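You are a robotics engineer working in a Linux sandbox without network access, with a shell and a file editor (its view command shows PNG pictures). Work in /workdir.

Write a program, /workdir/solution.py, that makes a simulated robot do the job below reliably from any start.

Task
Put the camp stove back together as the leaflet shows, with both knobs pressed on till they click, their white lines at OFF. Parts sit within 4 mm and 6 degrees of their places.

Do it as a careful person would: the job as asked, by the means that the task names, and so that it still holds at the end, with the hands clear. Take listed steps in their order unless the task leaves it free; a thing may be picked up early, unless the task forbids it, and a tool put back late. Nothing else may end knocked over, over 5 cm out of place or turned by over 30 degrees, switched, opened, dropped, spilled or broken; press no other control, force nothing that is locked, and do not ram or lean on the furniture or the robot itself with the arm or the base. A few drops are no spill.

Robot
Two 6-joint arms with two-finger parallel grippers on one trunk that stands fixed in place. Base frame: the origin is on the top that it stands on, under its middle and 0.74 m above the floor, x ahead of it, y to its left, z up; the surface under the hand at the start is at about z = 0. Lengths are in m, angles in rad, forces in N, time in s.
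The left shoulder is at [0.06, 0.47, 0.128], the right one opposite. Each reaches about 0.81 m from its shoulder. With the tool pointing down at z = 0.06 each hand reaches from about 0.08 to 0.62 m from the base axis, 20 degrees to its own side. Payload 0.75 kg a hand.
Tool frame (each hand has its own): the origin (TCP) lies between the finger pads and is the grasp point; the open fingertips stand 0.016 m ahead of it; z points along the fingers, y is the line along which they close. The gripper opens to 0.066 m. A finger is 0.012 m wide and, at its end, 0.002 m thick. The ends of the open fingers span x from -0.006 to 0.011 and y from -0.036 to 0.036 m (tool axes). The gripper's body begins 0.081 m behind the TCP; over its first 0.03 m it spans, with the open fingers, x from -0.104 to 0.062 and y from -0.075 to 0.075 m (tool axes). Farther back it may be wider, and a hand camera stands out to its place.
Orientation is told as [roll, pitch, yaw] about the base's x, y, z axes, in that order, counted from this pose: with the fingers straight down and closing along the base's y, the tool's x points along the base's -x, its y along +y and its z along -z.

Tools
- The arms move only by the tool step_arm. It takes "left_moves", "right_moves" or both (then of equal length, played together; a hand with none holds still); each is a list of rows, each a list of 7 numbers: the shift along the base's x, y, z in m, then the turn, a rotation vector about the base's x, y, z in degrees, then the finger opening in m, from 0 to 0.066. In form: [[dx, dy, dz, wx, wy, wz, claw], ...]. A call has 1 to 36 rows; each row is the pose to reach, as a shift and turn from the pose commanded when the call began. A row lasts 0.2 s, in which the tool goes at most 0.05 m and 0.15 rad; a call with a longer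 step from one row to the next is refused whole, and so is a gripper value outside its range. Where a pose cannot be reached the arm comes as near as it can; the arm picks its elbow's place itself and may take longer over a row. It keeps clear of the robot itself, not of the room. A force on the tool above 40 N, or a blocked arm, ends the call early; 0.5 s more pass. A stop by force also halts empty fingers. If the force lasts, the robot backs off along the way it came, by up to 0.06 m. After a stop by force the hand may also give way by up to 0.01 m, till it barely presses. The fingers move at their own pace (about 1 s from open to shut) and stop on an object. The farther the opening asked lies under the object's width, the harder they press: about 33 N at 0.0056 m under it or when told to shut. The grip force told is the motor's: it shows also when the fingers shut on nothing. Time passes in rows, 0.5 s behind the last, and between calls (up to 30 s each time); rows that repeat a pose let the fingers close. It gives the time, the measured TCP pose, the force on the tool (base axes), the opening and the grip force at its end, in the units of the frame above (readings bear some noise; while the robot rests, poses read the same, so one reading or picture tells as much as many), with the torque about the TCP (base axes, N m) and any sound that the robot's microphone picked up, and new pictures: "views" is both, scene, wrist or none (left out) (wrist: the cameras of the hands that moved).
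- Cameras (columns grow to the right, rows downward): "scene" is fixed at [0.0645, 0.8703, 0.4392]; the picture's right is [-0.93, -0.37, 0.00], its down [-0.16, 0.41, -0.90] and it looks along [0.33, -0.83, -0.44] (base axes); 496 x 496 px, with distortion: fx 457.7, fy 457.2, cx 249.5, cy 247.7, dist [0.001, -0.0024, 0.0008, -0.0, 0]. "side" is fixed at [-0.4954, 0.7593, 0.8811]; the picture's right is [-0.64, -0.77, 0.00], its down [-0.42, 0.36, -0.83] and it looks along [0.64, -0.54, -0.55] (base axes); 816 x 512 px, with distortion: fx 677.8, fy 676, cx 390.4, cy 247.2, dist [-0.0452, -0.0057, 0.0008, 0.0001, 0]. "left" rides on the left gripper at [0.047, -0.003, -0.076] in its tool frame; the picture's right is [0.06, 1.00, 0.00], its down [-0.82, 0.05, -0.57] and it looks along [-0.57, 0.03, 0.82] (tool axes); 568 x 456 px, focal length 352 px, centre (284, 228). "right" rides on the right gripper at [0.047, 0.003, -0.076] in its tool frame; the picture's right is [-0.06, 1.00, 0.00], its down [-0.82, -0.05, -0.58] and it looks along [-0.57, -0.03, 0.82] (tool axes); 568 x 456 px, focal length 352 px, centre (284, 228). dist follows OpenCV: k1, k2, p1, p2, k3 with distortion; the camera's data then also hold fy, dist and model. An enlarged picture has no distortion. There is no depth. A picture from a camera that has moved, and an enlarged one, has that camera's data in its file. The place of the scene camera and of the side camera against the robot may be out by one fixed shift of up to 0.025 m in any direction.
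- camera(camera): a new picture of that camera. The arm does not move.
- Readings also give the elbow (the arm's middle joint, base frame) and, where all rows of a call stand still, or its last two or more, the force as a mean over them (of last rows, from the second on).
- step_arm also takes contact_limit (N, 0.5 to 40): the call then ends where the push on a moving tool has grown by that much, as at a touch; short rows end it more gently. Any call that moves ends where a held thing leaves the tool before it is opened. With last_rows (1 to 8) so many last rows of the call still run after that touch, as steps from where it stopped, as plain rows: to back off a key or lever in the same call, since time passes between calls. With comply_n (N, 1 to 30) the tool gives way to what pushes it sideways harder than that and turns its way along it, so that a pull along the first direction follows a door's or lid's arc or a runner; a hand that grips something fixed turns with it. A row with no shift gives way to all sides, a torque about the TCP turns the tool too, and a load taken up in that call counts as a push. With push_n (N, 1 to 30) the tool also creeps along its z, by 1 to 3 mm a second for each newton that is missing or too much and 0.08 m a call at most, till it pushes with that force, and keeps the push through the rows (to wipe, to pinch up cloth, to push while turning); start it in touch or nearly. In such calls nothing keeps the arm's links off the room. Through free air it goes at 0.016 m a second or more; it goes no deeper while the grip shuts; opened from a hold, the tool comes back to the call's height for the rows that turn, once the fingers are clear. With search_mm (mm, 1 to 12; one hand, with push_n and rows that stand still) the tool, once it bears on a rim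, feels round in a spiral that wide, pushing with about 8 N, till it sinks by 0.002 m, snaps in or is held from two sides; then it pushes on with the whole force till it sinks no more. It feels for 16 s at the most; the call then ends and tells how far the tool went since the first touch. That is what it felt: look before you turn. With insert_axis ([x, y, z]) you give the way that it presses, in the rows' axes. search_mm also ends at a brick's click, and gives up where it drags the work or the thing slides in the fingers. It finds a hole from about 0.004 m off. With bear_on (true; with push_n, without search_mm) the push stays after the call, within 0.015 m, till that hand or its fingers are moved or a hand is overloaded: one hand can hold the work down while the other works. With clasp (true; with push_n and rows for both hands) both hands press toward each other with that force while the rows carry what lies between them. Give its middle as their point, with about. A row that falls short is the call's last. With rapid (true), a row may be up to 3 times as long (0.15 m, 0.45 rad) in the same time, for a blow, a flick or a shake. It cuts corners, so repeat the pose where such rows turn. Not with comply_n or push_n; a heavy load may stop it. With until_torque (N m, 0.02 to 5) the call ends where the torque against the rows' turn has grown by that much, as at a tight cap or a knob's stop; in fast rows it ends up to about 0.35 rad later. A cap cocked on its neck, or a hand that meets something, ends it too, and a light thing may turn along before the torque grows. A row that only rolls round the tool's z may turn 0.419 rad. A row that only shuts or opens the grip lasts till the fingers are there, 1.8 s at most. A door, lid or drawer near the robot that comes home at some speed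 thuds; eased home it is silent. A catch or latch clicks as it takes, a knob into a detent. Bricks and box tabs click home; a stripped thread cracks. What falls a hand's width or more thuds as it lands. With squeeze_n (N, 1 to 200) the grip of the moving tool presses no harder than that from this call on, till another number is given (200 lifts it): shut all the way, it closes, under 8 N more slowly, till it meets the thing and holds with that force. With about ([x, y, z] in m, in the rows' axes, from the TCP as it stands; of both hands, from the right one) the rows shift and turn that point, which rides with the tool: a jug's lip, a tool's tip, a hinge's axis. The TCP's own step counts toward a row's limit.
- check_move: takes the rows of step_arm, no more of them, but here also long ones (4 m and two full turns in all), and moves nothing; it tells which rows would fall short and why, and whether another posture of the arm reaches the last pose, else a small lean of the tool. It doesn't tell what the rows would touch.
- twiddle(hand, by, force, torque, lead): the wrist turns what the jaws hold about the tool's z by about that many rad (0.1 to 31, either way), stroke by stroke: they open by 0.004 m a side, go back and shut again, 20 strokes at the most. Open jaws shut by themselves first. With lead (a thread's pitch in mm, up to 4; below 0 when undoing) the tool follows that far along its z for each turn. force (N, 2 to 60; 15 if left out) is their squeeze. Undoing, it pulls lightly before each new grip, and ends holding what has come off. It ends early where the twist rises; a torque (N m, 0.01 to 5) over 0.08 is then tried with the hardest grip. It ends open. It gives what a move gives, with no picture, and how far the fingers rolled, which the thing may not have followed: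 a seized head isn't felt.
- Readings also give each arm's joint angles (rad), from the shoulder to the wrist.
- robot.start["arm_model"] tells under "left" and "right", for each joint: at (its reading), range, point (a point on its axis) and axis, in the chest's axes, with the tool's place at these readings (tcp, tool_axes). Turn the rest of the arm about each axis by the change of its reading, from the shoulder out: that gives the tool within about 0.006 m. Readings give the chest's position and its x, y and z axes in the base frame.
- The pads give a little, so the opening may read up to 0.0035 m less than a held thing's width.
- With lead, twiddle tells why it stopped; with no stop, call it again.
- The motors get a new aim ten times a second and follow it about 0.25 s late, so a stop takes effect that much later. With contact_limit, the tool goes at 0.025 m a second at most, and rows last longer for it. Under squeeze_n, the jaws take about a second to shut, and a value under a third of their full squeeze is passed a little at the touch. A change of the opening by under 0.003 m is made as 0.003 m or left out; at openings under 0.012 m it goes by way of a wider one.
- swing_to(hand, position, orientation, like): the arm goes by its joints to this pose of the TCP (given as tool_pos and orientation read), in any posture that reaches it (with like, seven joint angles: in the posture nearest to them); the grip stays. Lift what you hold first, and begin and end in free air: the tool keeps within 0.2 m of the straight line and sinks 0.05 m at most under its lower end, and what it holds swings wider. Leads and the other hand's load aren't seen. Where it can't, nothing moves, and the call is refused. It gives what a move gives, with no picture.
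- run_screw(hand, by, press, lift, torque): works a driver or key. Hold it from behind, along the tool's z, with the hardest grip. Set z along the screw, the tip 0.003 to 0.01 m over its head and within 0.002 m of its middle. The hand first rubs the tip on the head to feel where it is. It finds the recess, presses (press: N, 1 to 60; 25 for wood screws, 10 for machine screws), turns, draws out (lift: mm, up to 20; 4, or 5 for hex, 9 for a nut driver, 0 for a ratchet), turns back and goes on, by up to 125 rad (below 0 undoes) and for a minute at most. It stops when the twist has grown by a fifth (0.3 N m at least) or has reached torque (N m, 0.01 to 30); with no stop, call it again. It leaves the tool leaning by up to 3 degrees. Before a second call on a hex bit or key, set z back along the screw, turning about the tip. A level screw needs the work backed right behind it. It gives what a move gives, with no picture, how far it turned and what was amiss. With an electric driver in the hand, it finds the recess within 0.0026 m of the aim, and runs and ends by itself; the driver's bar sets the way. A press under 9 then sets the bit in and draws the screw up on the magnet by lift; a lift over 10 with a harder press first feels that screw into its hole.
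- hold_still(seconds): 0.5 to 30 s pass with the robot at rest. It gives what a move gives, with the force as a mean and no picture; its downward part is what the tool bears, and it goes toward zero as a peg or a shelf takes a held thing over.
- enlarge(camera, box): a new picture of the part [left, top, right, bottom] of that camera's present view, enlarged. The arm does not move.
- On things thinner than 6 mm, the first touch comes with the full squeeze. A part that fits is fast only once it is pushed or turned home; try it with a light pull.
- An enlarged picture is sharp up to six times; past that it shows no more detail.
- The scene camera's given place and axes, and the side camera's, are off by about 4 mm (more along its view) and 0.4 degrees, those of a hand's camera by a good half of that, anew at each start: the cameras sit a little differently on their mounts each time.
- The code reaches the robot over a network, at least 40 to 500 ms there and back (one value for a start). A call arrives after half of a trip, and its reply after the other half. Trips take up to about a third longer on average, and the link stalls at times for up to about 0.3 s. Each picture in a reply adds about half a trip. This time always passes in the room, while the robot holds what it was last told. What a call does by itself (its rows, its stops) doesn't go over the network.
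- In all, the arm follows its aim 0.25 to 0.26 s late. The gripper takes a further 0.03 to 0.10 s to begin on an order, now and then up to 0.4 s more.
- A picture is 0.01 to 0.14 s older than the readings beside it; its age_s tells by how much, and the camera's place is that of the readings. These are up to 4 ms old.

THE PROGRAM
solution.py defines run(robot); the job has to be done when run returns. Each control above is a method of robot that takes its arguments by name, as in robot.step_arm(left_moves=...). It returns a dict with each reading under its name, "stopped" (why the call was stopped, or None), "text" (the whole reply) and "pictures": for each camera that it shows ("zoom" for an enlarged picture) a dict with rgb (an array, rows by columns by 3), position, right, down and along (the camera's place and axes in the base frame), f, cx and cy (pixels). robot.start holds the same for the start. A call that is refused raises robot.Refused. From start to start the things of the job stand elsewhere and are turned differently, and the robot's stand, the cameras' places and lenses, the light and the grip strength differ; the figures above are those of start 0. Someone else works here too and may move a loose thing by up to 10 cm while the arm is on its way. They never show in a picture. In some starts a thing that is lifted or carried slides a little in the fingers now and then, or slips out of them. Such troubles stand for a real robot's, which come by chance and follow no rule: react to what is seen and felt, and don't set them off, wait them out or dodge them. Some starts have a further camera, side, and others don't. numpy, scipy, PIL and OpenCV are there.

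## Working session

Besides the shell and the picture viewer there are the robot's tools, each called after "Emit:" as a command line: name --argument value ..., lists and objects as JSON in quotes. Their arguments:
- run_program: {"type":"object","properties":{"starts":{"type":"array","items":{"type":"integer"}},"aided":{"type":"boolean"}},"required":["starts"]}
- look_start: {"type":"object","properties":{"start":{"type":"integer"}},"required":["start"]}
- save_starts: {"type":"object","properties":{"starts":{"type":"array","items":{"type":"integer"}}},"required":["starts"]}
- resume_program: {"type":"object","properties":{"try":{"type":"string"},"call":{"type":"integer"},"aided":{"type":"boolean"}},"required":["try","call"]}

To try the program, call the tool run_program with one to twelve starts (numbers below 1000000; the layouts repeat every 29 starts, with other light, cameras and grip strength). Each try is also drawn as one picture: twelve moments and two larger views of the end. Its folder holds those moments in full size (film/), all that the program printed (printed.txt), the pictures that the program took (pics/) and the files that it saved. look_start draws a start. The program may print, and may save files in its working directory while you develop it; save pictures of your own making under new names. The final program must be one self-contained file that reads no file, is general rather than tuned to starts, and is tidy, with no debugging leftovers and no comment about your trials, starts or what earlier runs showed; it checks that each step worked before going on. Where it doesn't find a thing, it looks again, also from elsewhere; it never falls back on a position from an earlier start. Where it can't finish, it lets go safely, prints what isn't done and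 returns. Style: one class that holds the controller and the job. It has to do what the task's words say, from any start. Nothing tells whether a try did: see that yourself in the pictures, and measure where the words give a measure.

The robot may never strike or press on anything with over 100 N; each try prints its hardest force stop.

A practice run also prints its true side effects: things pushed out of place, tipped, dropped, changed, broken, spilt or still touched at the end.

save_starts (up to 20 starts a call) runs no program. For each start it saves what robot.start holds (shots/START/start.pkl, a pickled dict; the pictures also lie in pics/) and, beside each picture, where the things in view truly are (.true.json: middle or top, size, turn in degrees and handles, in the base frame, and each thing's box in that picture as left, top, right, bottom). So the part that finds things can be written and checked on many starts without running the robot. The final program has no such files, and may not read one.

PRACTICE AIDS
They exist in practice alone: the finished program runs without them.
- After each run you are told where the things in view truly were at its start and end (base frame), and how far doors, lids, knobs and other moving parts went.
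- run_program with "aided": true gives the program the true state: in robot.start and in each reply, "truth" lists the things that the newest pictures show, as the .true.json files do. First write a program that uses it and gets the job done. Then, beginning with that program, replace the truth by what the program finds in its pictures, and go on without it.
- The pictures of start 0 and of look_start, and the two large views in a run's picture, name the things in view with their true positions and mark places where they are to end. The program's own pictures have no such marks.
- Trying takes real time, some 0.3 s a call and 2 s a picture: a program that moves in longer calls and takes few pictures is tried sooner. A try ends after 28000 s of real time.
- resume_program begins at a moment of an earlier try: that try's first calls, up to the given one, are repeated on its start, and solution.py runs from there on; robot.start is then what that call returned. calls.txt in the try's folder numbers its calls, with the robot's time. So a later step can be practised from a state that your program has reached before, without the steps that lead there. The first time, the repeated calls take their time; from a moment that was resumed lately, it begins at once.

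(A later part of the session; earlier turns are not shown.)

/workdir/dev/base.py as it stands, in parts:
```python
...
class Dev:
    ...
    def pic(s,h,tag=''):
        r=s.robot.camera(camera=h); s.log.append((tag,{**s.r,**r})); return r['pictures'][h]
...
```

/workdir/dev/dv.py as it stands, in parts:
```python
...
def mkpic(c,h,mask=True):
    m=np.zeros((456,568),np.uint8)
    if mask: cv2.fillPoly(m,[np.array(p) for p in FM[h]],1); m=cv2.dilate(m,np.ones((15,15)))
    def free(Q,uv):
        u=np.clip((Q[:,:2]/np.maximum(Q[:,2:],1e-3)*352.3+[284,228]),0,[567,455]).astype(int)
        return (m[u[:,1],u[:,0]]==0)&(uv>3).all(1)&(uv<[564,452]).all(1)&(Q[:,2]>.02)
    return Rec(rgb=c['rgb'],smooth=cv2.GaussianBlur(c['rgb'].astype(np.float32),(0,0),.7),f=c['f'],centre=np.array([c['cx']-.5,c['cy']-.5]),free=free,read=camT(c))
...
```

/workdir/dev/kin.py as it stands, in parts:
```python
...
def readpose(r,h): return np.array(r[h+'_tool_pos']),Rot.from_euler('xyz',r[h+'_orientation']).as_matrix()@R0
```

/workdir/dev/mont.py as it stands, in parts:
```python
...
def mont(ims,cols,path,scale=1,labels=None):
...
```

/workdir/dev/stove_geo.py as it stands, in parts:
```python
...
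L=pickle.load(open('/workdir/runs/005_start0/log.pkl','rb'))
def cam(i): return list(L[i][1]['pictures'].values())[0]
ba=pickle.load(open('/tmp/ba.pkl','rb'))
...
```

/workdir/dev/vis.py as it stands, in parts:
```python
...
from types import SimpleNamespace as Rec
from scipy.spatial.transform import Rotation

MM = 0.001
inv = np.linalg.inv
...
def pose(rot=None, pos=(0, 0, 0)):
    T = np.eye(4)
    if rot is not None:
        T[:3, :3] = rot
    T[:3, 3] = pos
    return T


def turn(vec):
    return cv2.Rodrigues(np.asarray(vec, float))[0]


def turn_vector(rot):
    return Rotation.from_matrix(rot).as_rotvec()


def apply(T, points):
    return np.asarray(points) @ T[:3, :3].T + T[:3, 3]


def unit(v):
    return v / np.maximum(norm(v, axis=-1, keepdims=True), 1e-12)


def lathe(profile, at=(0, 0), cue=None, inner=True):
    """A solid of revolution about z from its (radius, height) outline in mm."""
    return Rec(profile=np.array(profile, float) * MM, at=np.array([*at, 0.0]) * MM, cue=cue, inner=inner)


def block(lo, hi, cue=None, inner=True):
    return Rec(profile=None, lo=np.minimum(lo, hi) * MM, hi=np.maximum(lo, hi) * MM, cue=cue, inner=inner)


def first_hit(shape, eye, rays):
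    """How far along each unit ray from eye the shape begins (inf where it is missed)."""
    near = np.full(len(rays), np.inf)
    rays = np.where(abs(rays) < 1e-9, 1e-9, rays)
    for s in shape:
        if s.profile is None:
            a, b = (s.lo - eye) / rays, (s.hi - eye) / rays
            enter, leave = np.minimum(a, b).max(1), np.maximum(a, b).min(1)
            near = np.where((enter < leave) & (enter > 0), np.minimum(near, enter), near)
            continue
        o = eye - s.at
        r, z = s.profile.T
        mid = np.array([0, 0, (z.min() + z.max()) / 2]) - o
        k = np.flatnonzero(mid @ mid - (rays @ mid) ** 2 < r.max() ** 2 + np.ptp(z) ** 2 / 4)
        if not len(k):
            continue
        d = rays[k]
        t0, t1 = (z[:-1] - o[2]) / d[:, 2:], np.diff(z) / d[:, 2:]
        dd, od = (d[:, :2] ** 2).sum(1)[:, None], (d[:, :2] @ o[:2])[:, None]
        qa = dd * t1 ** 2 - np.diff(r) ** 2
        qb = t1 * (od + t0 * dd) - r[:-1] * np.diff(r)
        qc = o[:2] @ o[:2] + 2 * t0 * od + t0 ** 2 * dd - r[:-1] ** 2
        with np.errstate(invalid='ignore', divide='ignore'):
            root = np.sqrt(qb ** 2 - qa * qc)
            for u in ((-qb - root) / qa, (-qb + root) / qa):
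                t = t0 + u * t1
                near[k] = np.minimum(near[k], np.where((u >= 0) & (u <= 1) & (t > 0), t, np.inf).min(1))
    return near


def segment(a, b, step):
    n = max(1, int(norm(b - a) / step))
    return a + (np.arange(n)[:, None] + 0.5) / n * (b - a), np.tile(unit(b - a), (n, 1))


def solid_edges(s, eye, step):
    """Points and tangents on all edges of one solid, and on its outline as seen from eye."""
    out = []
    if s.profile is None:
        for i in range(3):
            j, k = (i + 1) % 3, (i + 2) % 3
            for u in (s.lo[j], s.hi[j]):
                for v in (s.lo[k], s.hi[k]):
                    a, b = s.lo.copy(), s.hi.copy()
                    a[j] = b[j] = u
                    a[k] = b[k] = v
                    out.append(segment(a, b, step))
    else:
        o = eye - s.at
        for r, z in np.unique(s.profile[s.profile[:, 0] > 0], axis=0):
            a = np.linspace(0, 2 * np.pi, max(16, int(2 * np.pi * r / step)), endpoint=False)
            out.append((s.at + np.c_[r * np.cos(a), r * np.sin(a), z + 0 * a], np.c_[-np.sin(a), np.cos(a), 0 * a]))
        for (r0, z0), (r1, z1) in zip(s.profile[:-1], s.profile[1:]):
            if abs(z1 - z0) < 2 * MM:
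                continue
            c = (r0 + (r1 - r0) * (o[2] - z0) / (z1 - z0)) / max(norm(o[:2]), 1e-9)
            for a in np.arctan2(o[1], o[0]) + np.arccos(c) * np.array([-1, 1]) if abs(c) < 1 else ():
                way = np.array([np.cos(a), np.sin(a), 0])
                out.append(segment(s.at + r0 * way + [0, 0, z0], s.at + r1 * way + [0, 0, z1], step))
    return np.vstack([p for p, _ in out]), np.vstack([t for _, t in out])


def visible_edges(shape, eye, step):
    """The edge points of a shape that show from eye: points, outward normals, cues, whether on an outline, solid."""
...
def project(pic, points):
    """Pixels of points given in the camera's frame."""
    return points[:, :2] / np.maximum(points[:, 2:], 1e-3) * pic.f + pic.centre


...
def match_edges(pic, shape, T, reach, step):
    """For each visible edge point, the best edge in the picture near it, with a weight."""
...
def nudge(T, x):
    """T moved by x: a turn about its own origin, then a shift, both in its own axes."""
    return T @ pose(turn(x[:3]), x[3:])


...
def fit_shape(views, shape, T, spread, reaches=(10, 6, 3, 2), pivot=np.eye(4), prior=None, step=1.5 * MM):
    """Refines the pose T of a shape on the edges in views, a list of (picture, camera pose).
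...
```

View /tmp/a.png

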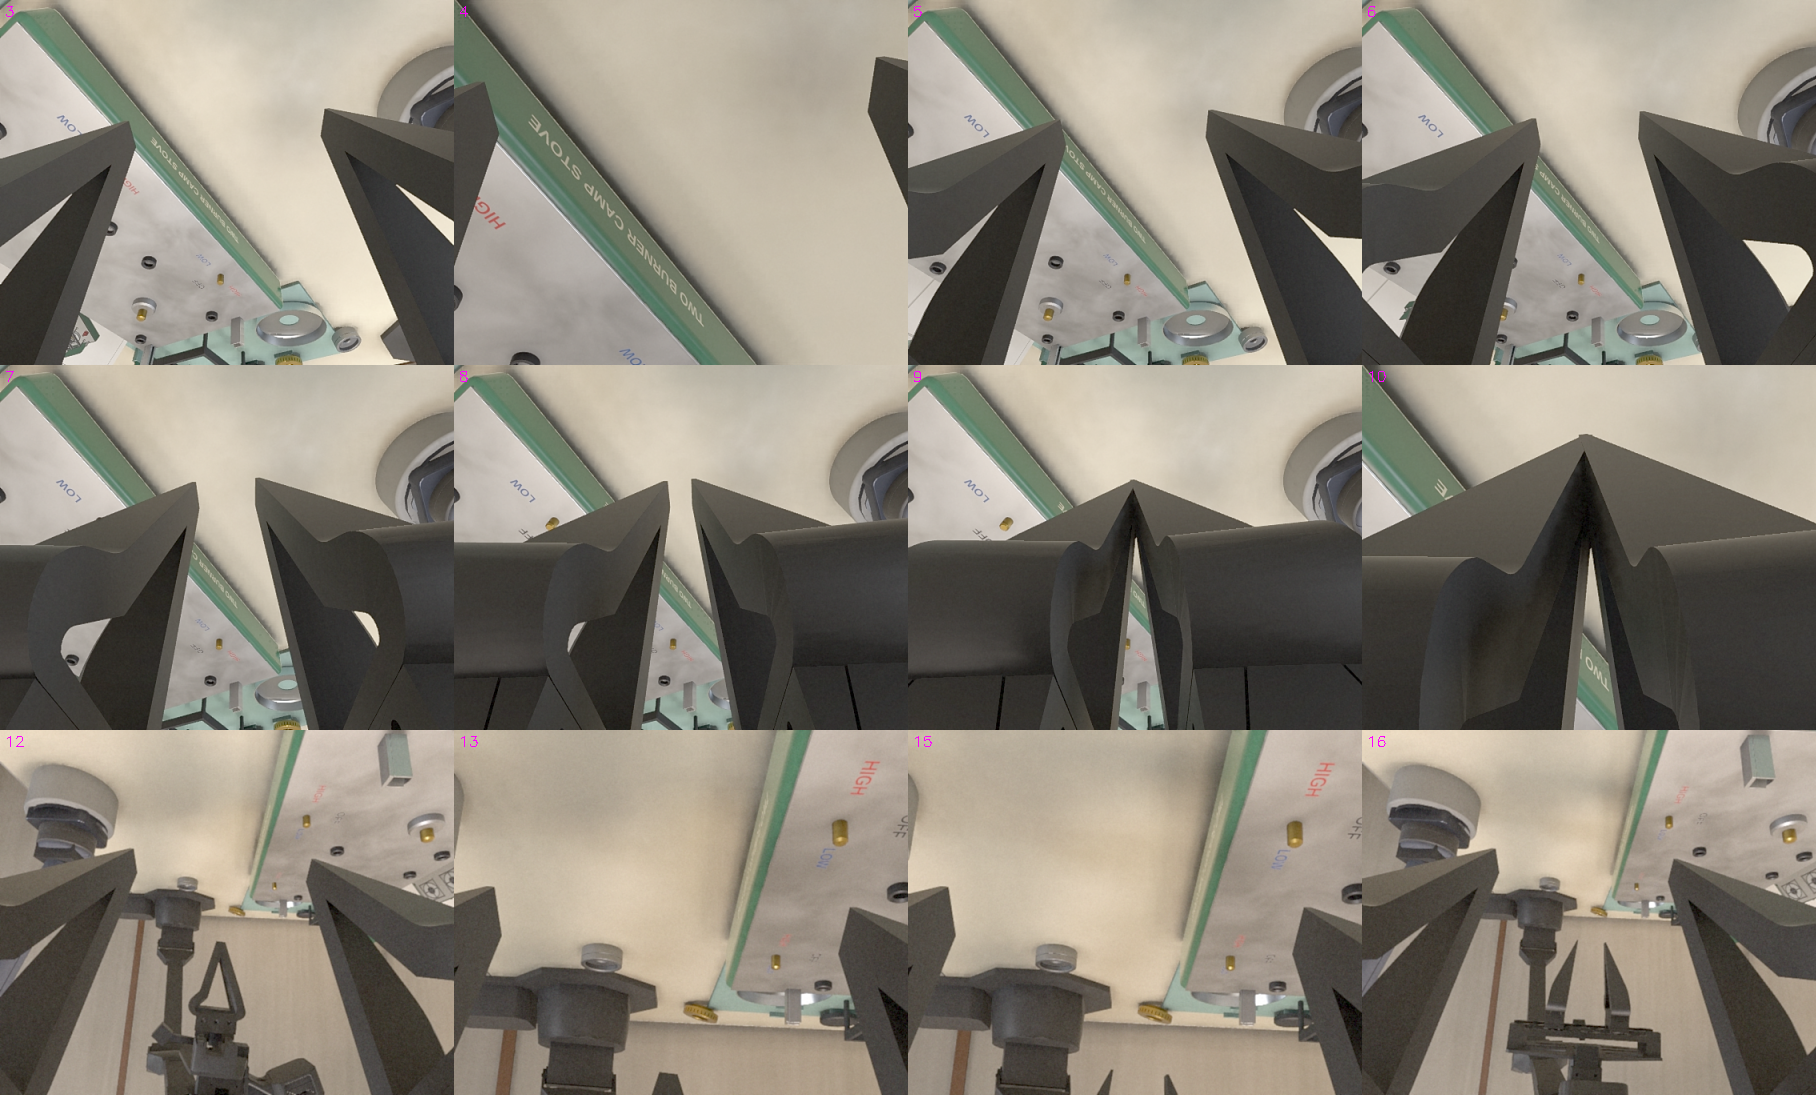

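View /tmp/b.png

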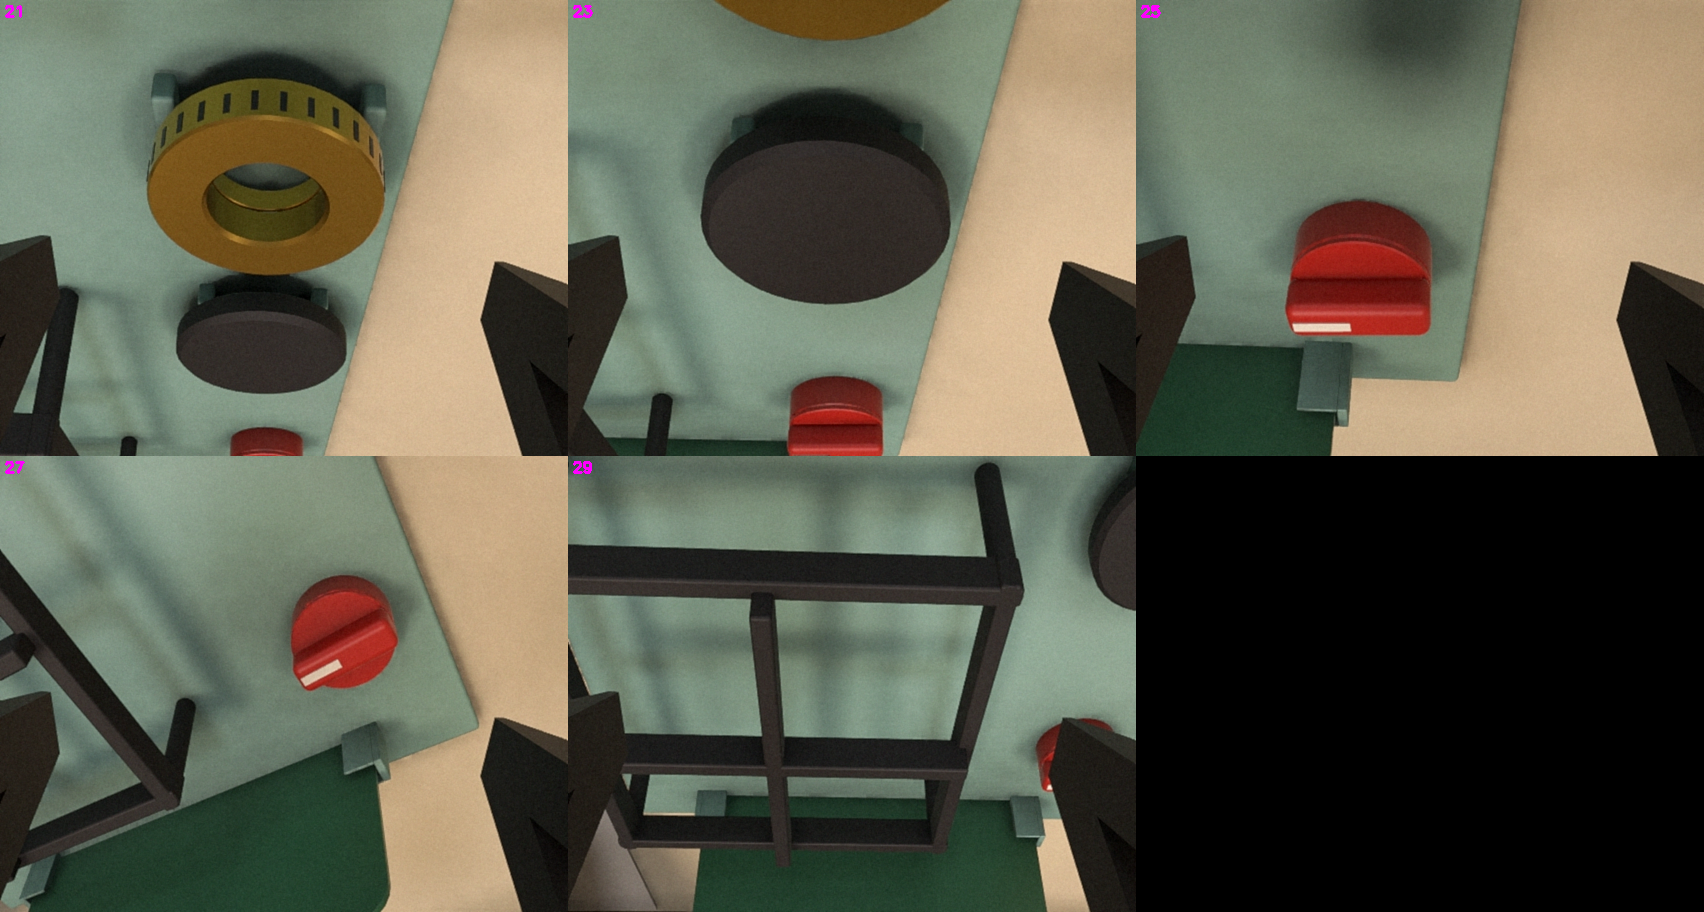

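```bash
cd /workdir; python3 - <<'E'
import re
s=open('dev/vis.py').read()
s=s.replace("from scipy.spatial.transform import Rotation\n","from scipy.spatial import ConvexHull\nfrom scipy.spatial.transform import Rotation\n")
a=s.index("def block("); b=s.index("def first_hit")
s=s[:a]+'''def hull(corners, cue=None, inner=True):
    """A convex solid from its corners in mm."""
    h = ConvexHull(np.array(corners, float) * MM)
    creases = [np.intersect1d(h.simplices[i], h.simplices[j]) for i, row in enumerate(h.neighbors) for j in row
               if i < j and h.equations[i, :3] @ h.equations[j, :3] < 0.99]
    return Rec(profile=None, corners=h.points, planes=np.unique(h.equations.round(9), axis=0),
               creases=h.points[np.array(creases)], cue=cue, inner=inner)


def block(xs, ys, zs, cue=None, inner=True):
    return hull([(x, y, z) for x in xs for y in ys for z in zs], cue, inner)


'''+s[b:]
a=s.index("            a, b = (s.lo - eye)"); b=s.index("            near = np.where((enter")
s=s[:a]+'''            rate = rays @ s.planes[:, :3].T + 1e-12
            t = -(s.planes[:, :3] @ eye + s.planes[:, 3]) / rate
            enter, leave = np.where(rate < 0, t, -np.inf).max(1), np.where(rate > 0, t, np.inf).min(1)
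'''+s[b:]
a=s.index("        for i in range(3):\n            j, k"); b=s.index("    else:\n        o = eye - s.at")
s=s[:a]+"        out = [segment(a, b, step) for a, b in s.creases]\n"+s[b:]
open('dev/vis.py','w').write(s)
E
cat > dev/shapefit.py <<'E'
from dv import *
from scipy.spatial import cKDTree
from scipy.optimize import least_squares
def shapefit(fn,G,views,T0,free=None,reaches=(6,4,3,2),camfree=True,step=1.0*MM,fix=None):
    """views: (pic,camT,group)"""
    names=[k for k in G if free is None or k in free]; ng=len(names); groups=sorted({v[2] for v in views})
    x=np.r_[[G[k] for k in names],np.zeros(6+3*len(groups))]; x0=x.copy()
    def get(x):
        g={**G,**dict(zip(names,x))}; T=nudge(T0,x[ng:ng+6]*[.01,.01,.01,.001,.001,.001])
        return g,T,[inv(pose(None,x[ng+6+3*groups.index(v[2]):][:3]*.001)@v[1])@T for v in views]
    for reach in reaches:
        g,T,C=get(x); sh=fn(Rec(**g)); M=[match_edges(v[0],sh,c,reach,step) for v,c in zip(views,C)]
        def res(x):
            g,T,C=get(x); sh=fn(Rec(**g)); r=[]
            for v,c,m in zip(views,C,M):
                if m is None: continue
                P,ac,ol,ow=visible_edges(sh,inv(c)[:3,3],.5*MM); Q=apply(c,P); uv=project(v[0],Q)
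                al=unit(project(v[0],Q+1e-4*np.cross(unit(Q),ac@c[:3,:3].T))-uv); n=np.c_[al[:,1],-al[:,0]]
                _,i=cKDTree(np.c_[uv,P*3000]).query(np.c_[m.uv,m.P*3000])
                r.append(((m.target-uv[i])*n[i]).sum(1)*np.sign((n[i]*m.n).sum(1))*np.sqrt(m.weight))
            return np.concatenate(r)
        r0=res(x); Jm=np.stack([(res(x+np.eye(len(x))[k]*.1)-r0)/.1 for k in range(len(x))],1); Jm[abs(Jm)>15]=0
        pr=np.r_[np.full(ng,1/1.5),np.array(fix if fix is not None else [1/.3,1/.3,.1,.1,.1,.1]),np.full(3*len(groups),1/.5 if camfree else 100)]
        d=np.zeros(len(x))
        for _ in range(6):
            e=r0+Jm@d; w=1/(1+(e/max(reach/4,.7))**2)**2
            d=np.linalg.solve(Jm.T@(Jm*w[:,None])+np.diag(pr**2),-Jm.T@(w*r0)-pr**2*(x-x0))
        x=x+d
    g,T,C=get(x); print('med',np.median(abs(e)).round(2),{k:round(float(g[k]),2) for k in names},T[:3,3]*1000,np.degrees(turn_vector(T[:3,:3])))
    sh=fn(Rec(**g)); ims=[]
    for v,c in zip(views,C):
        im=(255*(v[0].rgb/255.)**.7).astype(np.uint8); P=visible_edges(sh,inv(c)[:3,3],1.2*MM)[0]; uv=project(v[0],apply(c,P))
        for u,w in uv.round().astype(int):
            if 0<=u<568 and 0<=w<456: im[w,u]=(255,0,255) if im[w,u,0]<im[w,u,1]+60 else (0,255,0)
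        ims.append(im)
    return g,ims
CAL={'right':(np.radians([0.69,-0.06,-0.25,-2.31,-0.37,5.17]),np.r_[np.radians([-.06,-.27,.05]),-.0025,-.0001,.0007],[-.003,.0006,-.0007]),
'left':(np.radians([-0.17,0.45,-0.4,0.51,0.2,-2.54]),np.r_[np.radians([.04,-.18,.03]),.0041,.0014,-.0065],[-.0025,.0006,.0004])}
def view(L,i,h,group):
    r=L[i][1]; pic=mkpic(list(r['pictures'].values())[0],h); A=Arm(L[0][1],h); p,R=readpose(r,h); tool=pose(R,p)
    q=A.ik(p,R,np.array(r[h+'_joint angles'])[JI]); p,R=A.fk(q+CAL[h][0])
    return pic,nudge(pose(R,p+CAL[h][2]),CAL[h][1])@inv(tool)@pic.read,group
E
cat > /tmp/pf.py <<'E'
import sys; sys.path.insert(0,'/workdir/dev')
from shapefit import *
L5=pickle.load(open('runs/005_start0/log.pkl','rb')); L7=pickle.load(open('runs/007_start0/log.pkl','rb'))
V5=lambda i,h='left':view(L5,i,h,i); V7=lambda i:view(L7,i,'left',100+i)
ims=[]
def go(fn,G,views,T,keep=(0,1),**k):
    sh=fn(Rec(**G)); vs=[]
    for p,c,g in views:
        f=fit_shape([(p,c)],sh,T,[.003]*2+[.02]+[.004]*2+[.001],(20,14,8,5,3)); vs.append((p,T@inv(f.T)@c,g))
    g,im=shapefit(fn,G,vs,T,**k); ims.extend(im[i] for i in keep)
w=sys.argv[1]
if 'd' in w: go(lambda g:[lathe([(g.rh,0),(g.rb,0),(60,18),(g.rt,18),(g.rf,g.t),(g.rh,g.t),(g.rh,0)],cue='any')],dict(rh=17,rb=57,rt=58.5,rf=55.5,t=1.5),[V5(44),V5(43),V5(33),V5(23,'right'),V5(22,'right'),V5(26,'right')],pose(None,[.281,.28,.008]),keep=(0,3))
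if 'b' in w: go(lambda g:[lathe([(g.rh,6),(24,0),(24,19),(g.r1,19),(g.r2,g.z2),(g.r2,g.zf),(g.r3,g.zf),(g.rh,g.z3),(g.rh,6)],cue='any')],dict(rh=7,r1=20.3,r2=19,z2=17,zf=12,r3=8.2,z3=10),[V5(46),V5(45)],pose(turn([0,-.244,0]),[.218,.382,.006]),fix=[.3]*3+[.1]*3,keep=(0,))
if 'f' in w: go(lambda g:[lathe([(g.ri,0),(17,0),(17,g.zb),(27,g.zb),(27,g.zt),(g.rt,17),(g.r1,17),(g.ri,g.z1),(g.ri,0)],cue='brass')],dict(ri=13,zb=6,zt=16,rt=26,r1=14.3,z1=15.5),[V5(48),V7(21),V5(47),V7(20)],pose(None,[.344,.409,.010]))
if 'c' in w: go(lambda g:[lathe([(0,0),(12,0),(12,g.zb),(28.5,g.zb),(28.5,g.zt),(g.rt,15),(0,15)],cue='dark')],dict(zb=6,zt=13,rt=26.5),[V5(50),V7(23),V7(21),V5(49)],pose(None,[.424,.407,.010]))
if 'k' in w: go(lambda g:[lathe([(0,0),(g.r,0),(g.r,g.h),(0,g.h)],cue='red'),hull([(s*x,t*y,z) for s in(-1,1) for t in(-1,1) for x,y,z in[(g.l,g.w,g.h),(g.l,g.w,g.zt),(g.l-1.5,g.w-1.5,25)]],'red')],dict(r=17.5,h=12,l=17,w=6,zt=23),[V5(52),V7(25),V7(27),V5(56)],pose(turn([0,0,np.radians(-87)]),[.542,.409,.008]))
def sup(g):
    o=[lathe([(0,0),(g.r,0),(g.r,g.z1),(0,g.z1)],(i*g.a,j*g.a),'dark',False) for i in(-1,1) for j in(-1,1)]
    for s in(-1,1): o+=[block((-g.a,g.a),(s*g.a-g.w,s*g.a+g.w),(g.z0,g.z1),'dark',False),block((s*g.a-g.w,s*g.a+g.w),(-g.a,g.a),(g.z0,g.z1),'dark',False)]
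    return o+[block((-g.l,g.l),(-g.v,g.v),(g.z2,68),'dark',False),block((-g.v,g.v),(-g.l,g.l),(g.z2,68),'dark',False)]
if 's' in w: go(sup,dict(a=66,r=3.5,z1=62,z0=50,w=3,l=66,v=2.5,z2=54),[V5(54),V7(29),V5(53),V7(28),V5(25,'right'),V5(22,'right')][:4],pose(turn([0,0,np.radians(-1)]),[.476,.276,.008]),step=2*MM)
mont(ims,3,'/tmp/a.png')
E
time python3 /tmp/pf.py dbfcks
```

```text
med 0.23 {'rh': 17.11, 'rb': 56.64, 'rt': 58.31, 'rf': 55.42, 't': 4.56} [280.93 279.95   8.24] [-0.1  -0.11  7.83]
med 0.17 {'rh': 6.68, 'r1': 19.74, 'r2': 18.72, 'z2': 18.13, 'zf': 13.23, 'r3': 8.03, 'z3': 10.72} [218.21 382.2    7.48] [ -0.16 -13.85  -0.07]
med 0.21 {'ri': 13.71, 'zb': 6.17, 'zt': 16.15, 'rt': 26.46, 'r1': 14.68, 'z1': 15.88} [344.25 408.92   9.26] [ 0.03  0.07 -5.98]
med 0.14 {'zb': 6.41, 'zt': 12.92, 'rt': 26.54} [423.93 407.01  10.07] [-0.    0.06  1.95]
med 0.3 {'r': 17.84, 'h': 12.69, 'l': 17.43, 'w': 5.26, 'zt': 21.43} [542.67 408.65   6.38] [ -0.01  -0.22 -87.43]
med 0.12 {'a': 66.05, 'r': 3.79, 'z1': 62.52, 'z0': 50.05, 'w': 2.86, 'l': 65.86, 'v': 2.93, 'z2': 55.57} [476.52 276.14   7.23] [-0.03 -0.17 -1.01]/workdir/dev/shapefit.py:34: RuntimeWarning: overflow encountered in scalar add
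  if 0<=u<568 and 0<=w<456: im[w,u]=(255,0,255) if im[w,u,0]<im[w,u,1]+60 else (0,255,0)

real	0m13.867s
user	0m14.941s
sys	0m0.219s
```

View /tmp/a.png

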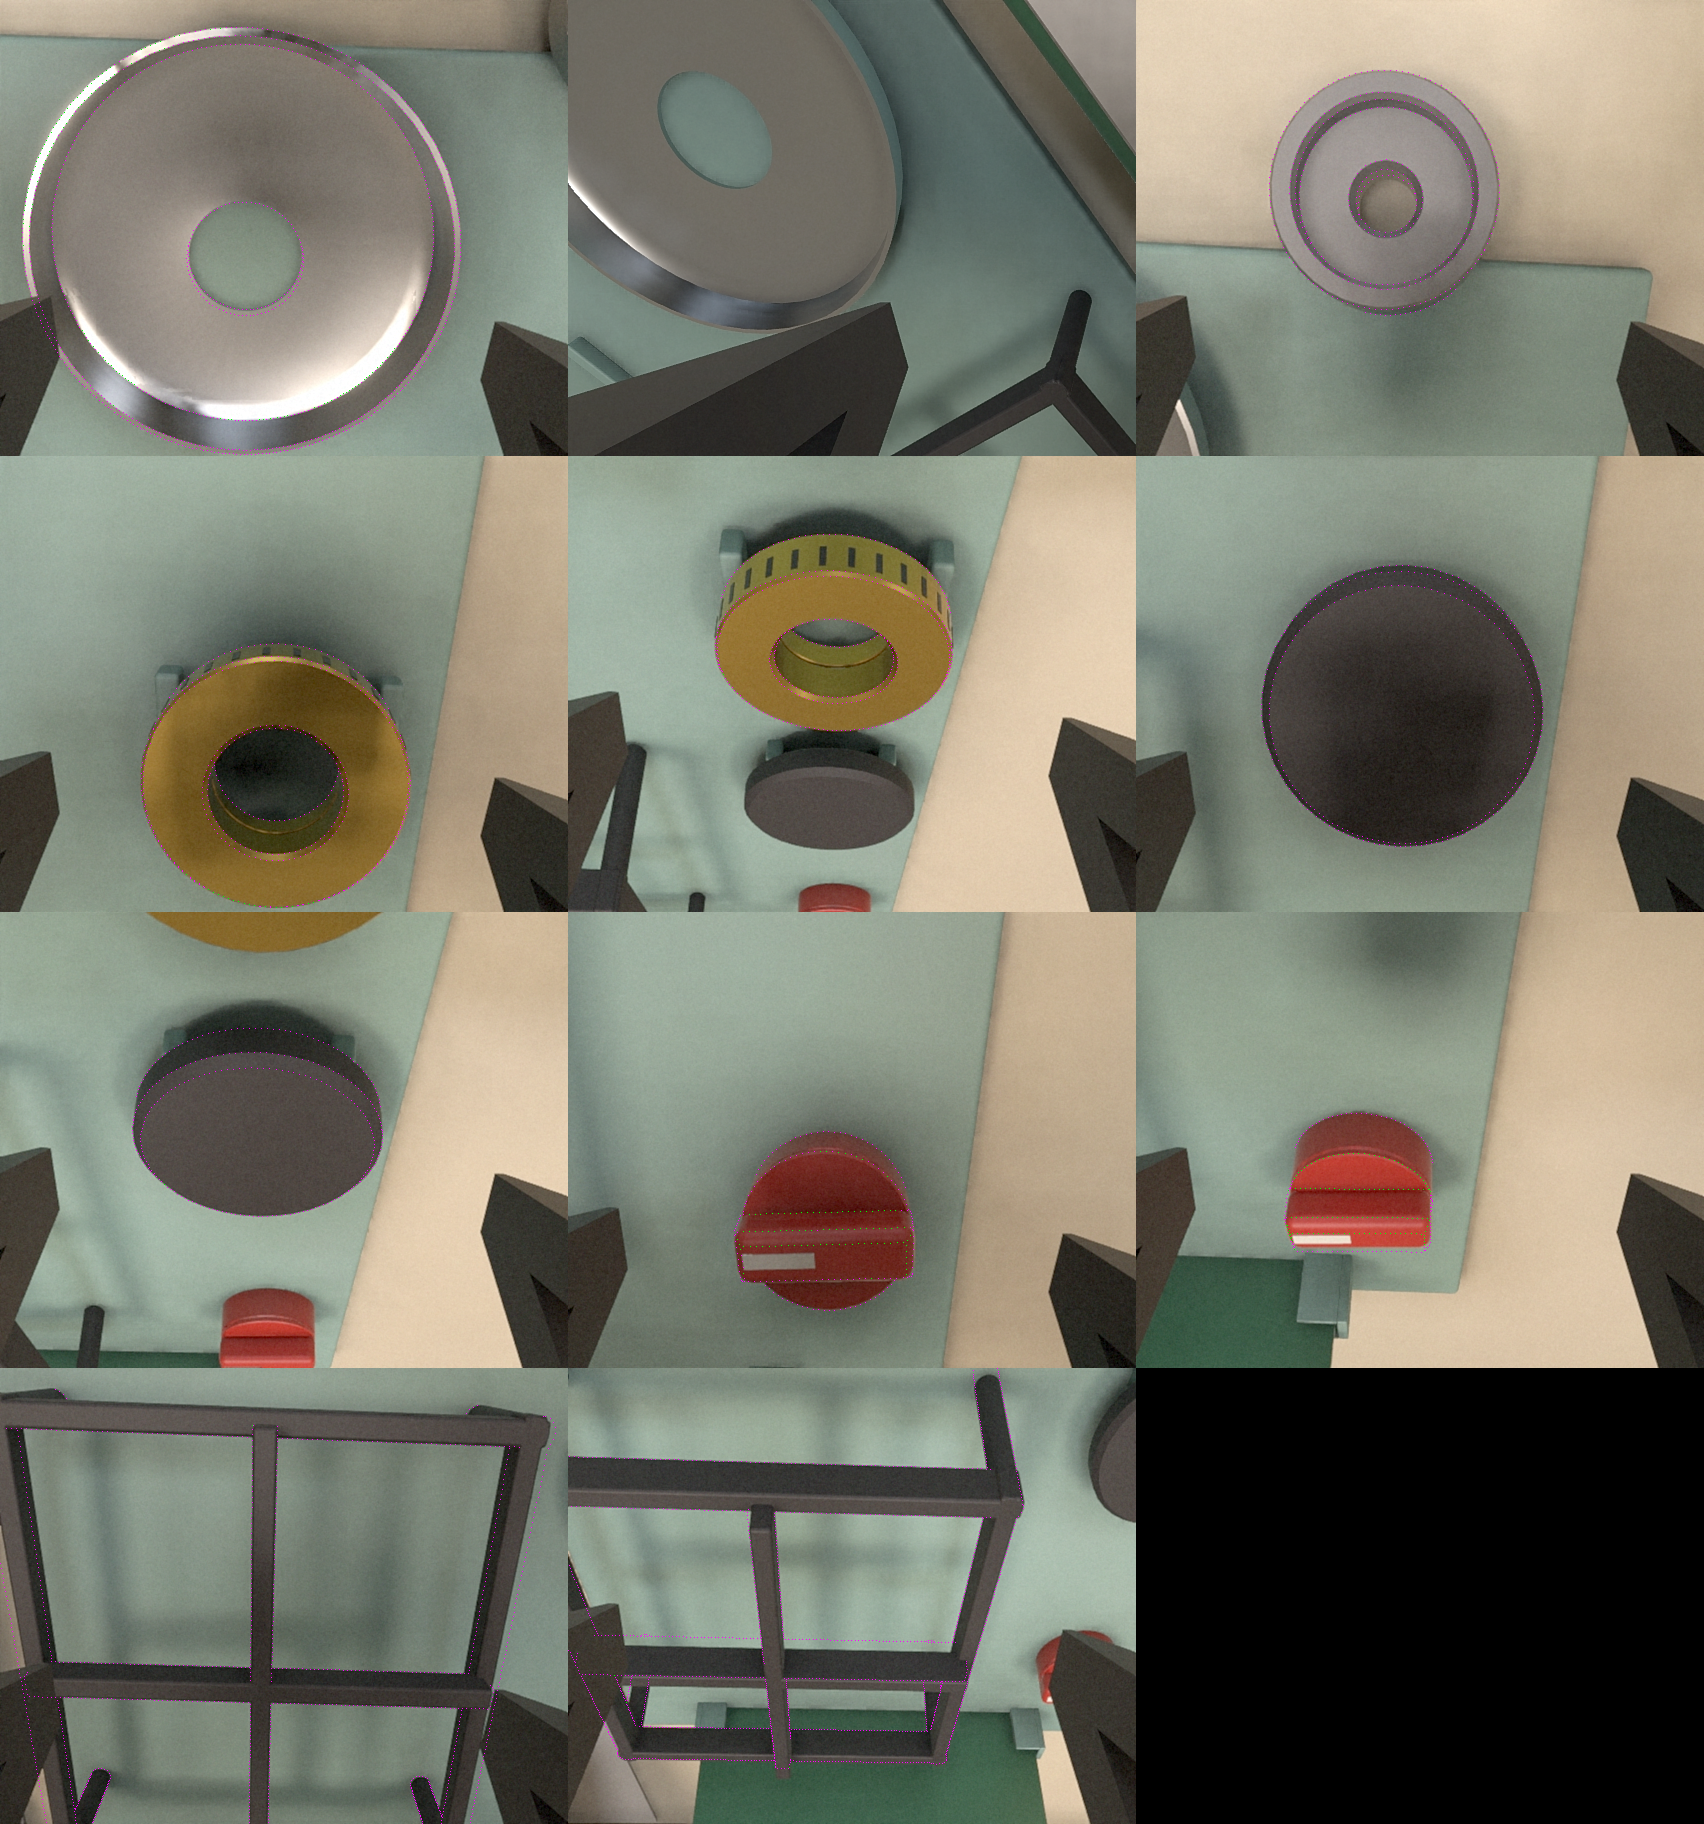

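```bash
cd /workdir; python3 - <<'E'
s=open('/tmp/pf.py').read()
s=s.replace("f=fit_shape([(p,c)],sh,T,[.003]*2+[.02]+[.004]*2+[.001],(20,14,8,5,3)); vs","rng=np.random.default_rng(0); f=max((fit_shape([(p,c)],sh,nudge(T,rng.normal(0,1,6)*[.01,.01,.005,.003,.003,.003]),[.01]*2+[.02]+[.004]*2+[.004],(20,14,8,5,3),prior=T) for _ in range(12)),key=lambda f:f.count); print('   ',round(f.support,2),gap(T,f.T)*[57,57,57,1e3,1e3,1e3]); vs")
s=s.replace("(g.rh,0),(g.rb,0),(60,18),(g.rt,18),(g.rf,g.t),(g.rh,g.t),(g.rh,0)]","(g.rh,0),(g.rb,0),(60,18),(g.rt,18),(g.rf,g.t),(g.rh,g.th),(g.rh,0)]").replace("rf=55.5,t=1.5","rf=55.5,t=2,th=1.5").replace(",V5(23,'right'),V5(22,'right'),V5(26,'right')],pose(None,[.281,.28,.008]),keep=(0,3)",",V5(31)],pose(None,[.281,.28,.008]),keep=(0,2)")
open('/tmp/pf.py','w').write(s)
E
python3 /tmp/pf.py ds 2>/dev/null; python3 -c "
import cv2
im=cv2.imread('/tmp/a.png'); import numpy as np
cv2.imwrite('/tmp/a.png',np.hstack([im[:456,:568],im[:456,1136:],im[456:,:568]]))"
```

```text
    0.63 [-0.23 -0.07 -0.   -1.33 -1.63  0.89]
    0.54 [-0.53 -0.82 -0.03 -1.03 -1.69  0.64]
    0.44 [ 0.76 -1.33  0.   -0.9   2.56 -4.25]
    0.59 [-0.66 -1.03 -0.   -3.72 -1.99  1.16]
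med 0.28 {'rh': 16.76, 'rb': 55.56, 'rt': 58.32, 'rf': 55.41, 't': 4.62, 'th': 1.94} [281.05 279.91   7.98] [ 0.01  0.1  -0.72]
    0.51 [ 0.76 -0.44  0.05 -0.7   0.51 -4.45]
    0.56 [-0.09  0.63  0.04 -3.8  -1.16 -1.73]
    0.67 [ 0.07 -0.12  0.04 -0.96  0.22 -4.71]
    0.64 [ 0.01  0.04  0.11 -1.38 -0.58 -3.41]
med 0.17 {'a': 65.92, 'r': 3.74, 'z1': 62.36, 'z0': 50.09, 'w': 2.9, 'l': 65.82, 'v': 2.76, 'z2': 59.62} [476.   275.99   7.87] [-0.11 -0.07 -1.02]
```

View /tmp/a.png

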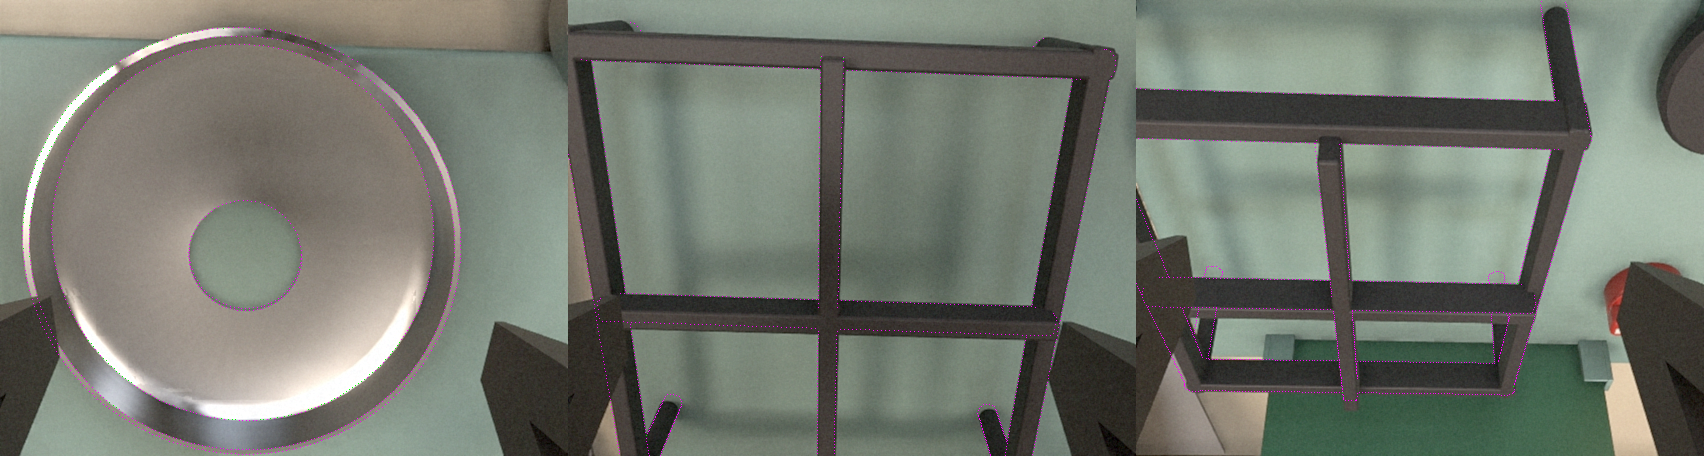

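```bash
cd /workdir; sed -i 's/z1=62,z0=50,w=3,l=66,v=2.5,z2=54/z1=58,z0=46,w=3,l=66,v=2.5,z2=55/' /tmp/pf.py; python3 /tmp/pf.py s 2>/dev/null; cp /tmp/a.png /tmp/s.png
cat > /tmp/ff.py <<'E'
import sys; sys.path.insert(0,'/workdir/dev')
from shapefit import *
L7=pickle.load(open('runs/007_start0/log.pkl','rb'))
def fingers(g,w):
    o=[]
    for s in(-1,1):
        o.append(hull([(x,s*(w/2+y),z) for x,y,z in[(g.xa,0,16),(g.xb,0,16),(g.xa,g.t,16),(g.xb,g.t,16),(g.xc,g.g,-30),(g.xd,g.g,-30),(g.xe,g.h,-30),(g.xd,g.h,-30)]],'dark',False))
        o.append(block((g.xf,-10),(s*(w/2+g.y0),s*(w/2+40)),(g.zf,-75),'dark',False))
    return o
G=dict(xa=6,xb=-6,t=1.5,xc=17,xd=-14,g=2,xe=17,h=14,xf=24,y0=7,zf=-42)
V=[]
for i in(3,4,5,6,7,8):
    r=L7[i][1]; pic=mkpic(list(r['pictures'].values())[0],'right',False); tool=pose(*readpose(r,'right')[::-1])
    V.append((pic,nudge(np.eye(4),CAL['right'][1])@inv(tool)@pic.read,r['right_gripper_width']*1000))
print(V[0][1])
def tri(pts):
    A=[];b=[]
    for k,uv,s in pts:
        pic,C,w=V[k]; d=unit(C[:3,:3]@np.r_[(np.array(uv)-pic.centre)/pic.f,1]); o=C[:3,3]-[0,s*w/2000,0]; M=np.eye(3)-np.outer(d,d); A.append(M); b.append(M@o)
    return np.linalg.lstsq(np.vstack(A),np.concatenate(b),rcond=None)[0]*1000
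print('A',tri([(0,(161,152),-1),(5,(264,145),-1)]),tri([(0,(407,136),1),(5,(298,142),1)]))
print('B',tri([(0,(169,183),-1),(5,(269,177),-1)]),tri([(0,(401,169),1),(5,(297,175),1)]))
print('bulge',tri([(4,(94,229),-1),(5,(168,226),-1)]))
names=list(G); x=np.array([G[k] for k in names],float); x0=x.copy(); x=np.r_[x,0,0,0]; x0=x.copy()
for reach in(16,12,8,5,3,2):
    get=lambda x,k:(fingers(Rec(**dict(zip(names,x))),V[k][2]),inv(pose(None,x[-3:]/1000)@V[k][1]))
    M=[match_edges(V[k][0],*get(x,k),reach,.7*MM) for k in range(6)]
    def res(x):
        r=[]
        for k,m in enumerate(M):
            sh,c=get(x,k);P,ac,ol,ow=visible_edges(sh,inv(c)[:3,3],.3*MM); Q=apply(c,P); uv=project(V[k][0],Q)
            al=unit(project(V[k][0],Q+1e-4*np.cross(unit(Q),ac@c[:3,:3].T))-uv); n=np.c_[al[:,1],-al[:,0]]
            _,i=cKDTree(np.c_[uv,P*3000]).query(np.c_[m.uv,m.P*3000]); r.append(((m.target-uv[i])*n[i]).sum(1)*np.sign((n[i]*m.n).sum(1))*np.sqrt(m.weight))
        return np.concatenate(r)
    r0=res(x); Jm=np.stack([(res(x+np.eye(len(x))[k]*.03)-r0)/.03 for k in range(len(x))],1); Jm[abs(Jm)>25]=0; d=0*x; pr=np.r_[np.full(len(names),.3),30,.3,.3]
    for _ in range(6):
        e=r0+Jm@d; w=1/(1+(e/max(reach/3,.7))**2)**2; d=np.linalg.solve(Jm.T@(Jm*w[:,None])+np.diag(pr**2),-Jm.T@(w*r0)-pr**2*(x-x0))
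    x=x+d
print(np.median(abs(e)),dict(zip(names,x.round(2).tolist())),x[-3:])
ims=[]
for k in(0,3,5):
    sh,c=get(x,k); im=(255*(V[k][0].rgb/255.)**.7).astype(np.uint8)
    for u,w in project(V[k][0],apply(c,visible_edges(sh,inv(c)[:3,3],.5*MM)[0])).round().astype(int):
        if 0<=u<568 and 0<=w<456: im[w,u]=(255,0,255)
    ims.append(im)
s=cv2.imread('/tmp/s.png')[...,::-1]
mont(ims+[s[:,:568],s[:,568:1136]],3,'/tmp/a.png')
E
python3 /tmp/ff.py
```

```text
    0.63 [-0.02 -0.26  0.05 -0.9   0.09 -0.76]
    0.62 [-0.32  0.47 -0.13 -3.25 -1.12  2.03]
    0.83 [ 0.01 -0.06  0.05 -1.03  0.19 -0.65]
    0.76 [ 0.01 -0.06  0.08 -1.4  -0.47  0.91]
med 0.15 {'a': 66.12, 'r': 3.76, 'z1': 57.96, 'z0': 45.56, 'w': 2.91, 'l': 65.78, 'v': 2.9, 'z2': 55.38} [476.61 276.02   7.64] [-0.04 -0.12 -1.01]
[[-0.06 -0.81 -0.58  0.04]
 [ 1.   -0.05 -0.03  0.  ]
 [-0.   -0.58  0.82 -0.07]
 [ 0.    0.    0.    1.  ]]
A [ 5.91 -0.2  19.05] [ 7.39  1.37 16.39]
B [-2.79  0.56 16.66] [-1.87  0.73 15.4 ]
bulge [ 28.59  -2.57 -51.75]
0.18842628872907696 {'xa': 7.08, 'xb': -2.59, 't': 3.12, 'xc': 17.0, 'xd': -18.94, 'g': 4.67, 'xe': 19.05, 'h': 15.21, 'xf': 25.24, 'y0': 4.53, 'zf': -45.37} [ 0.   -0.82 -0.35]
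```

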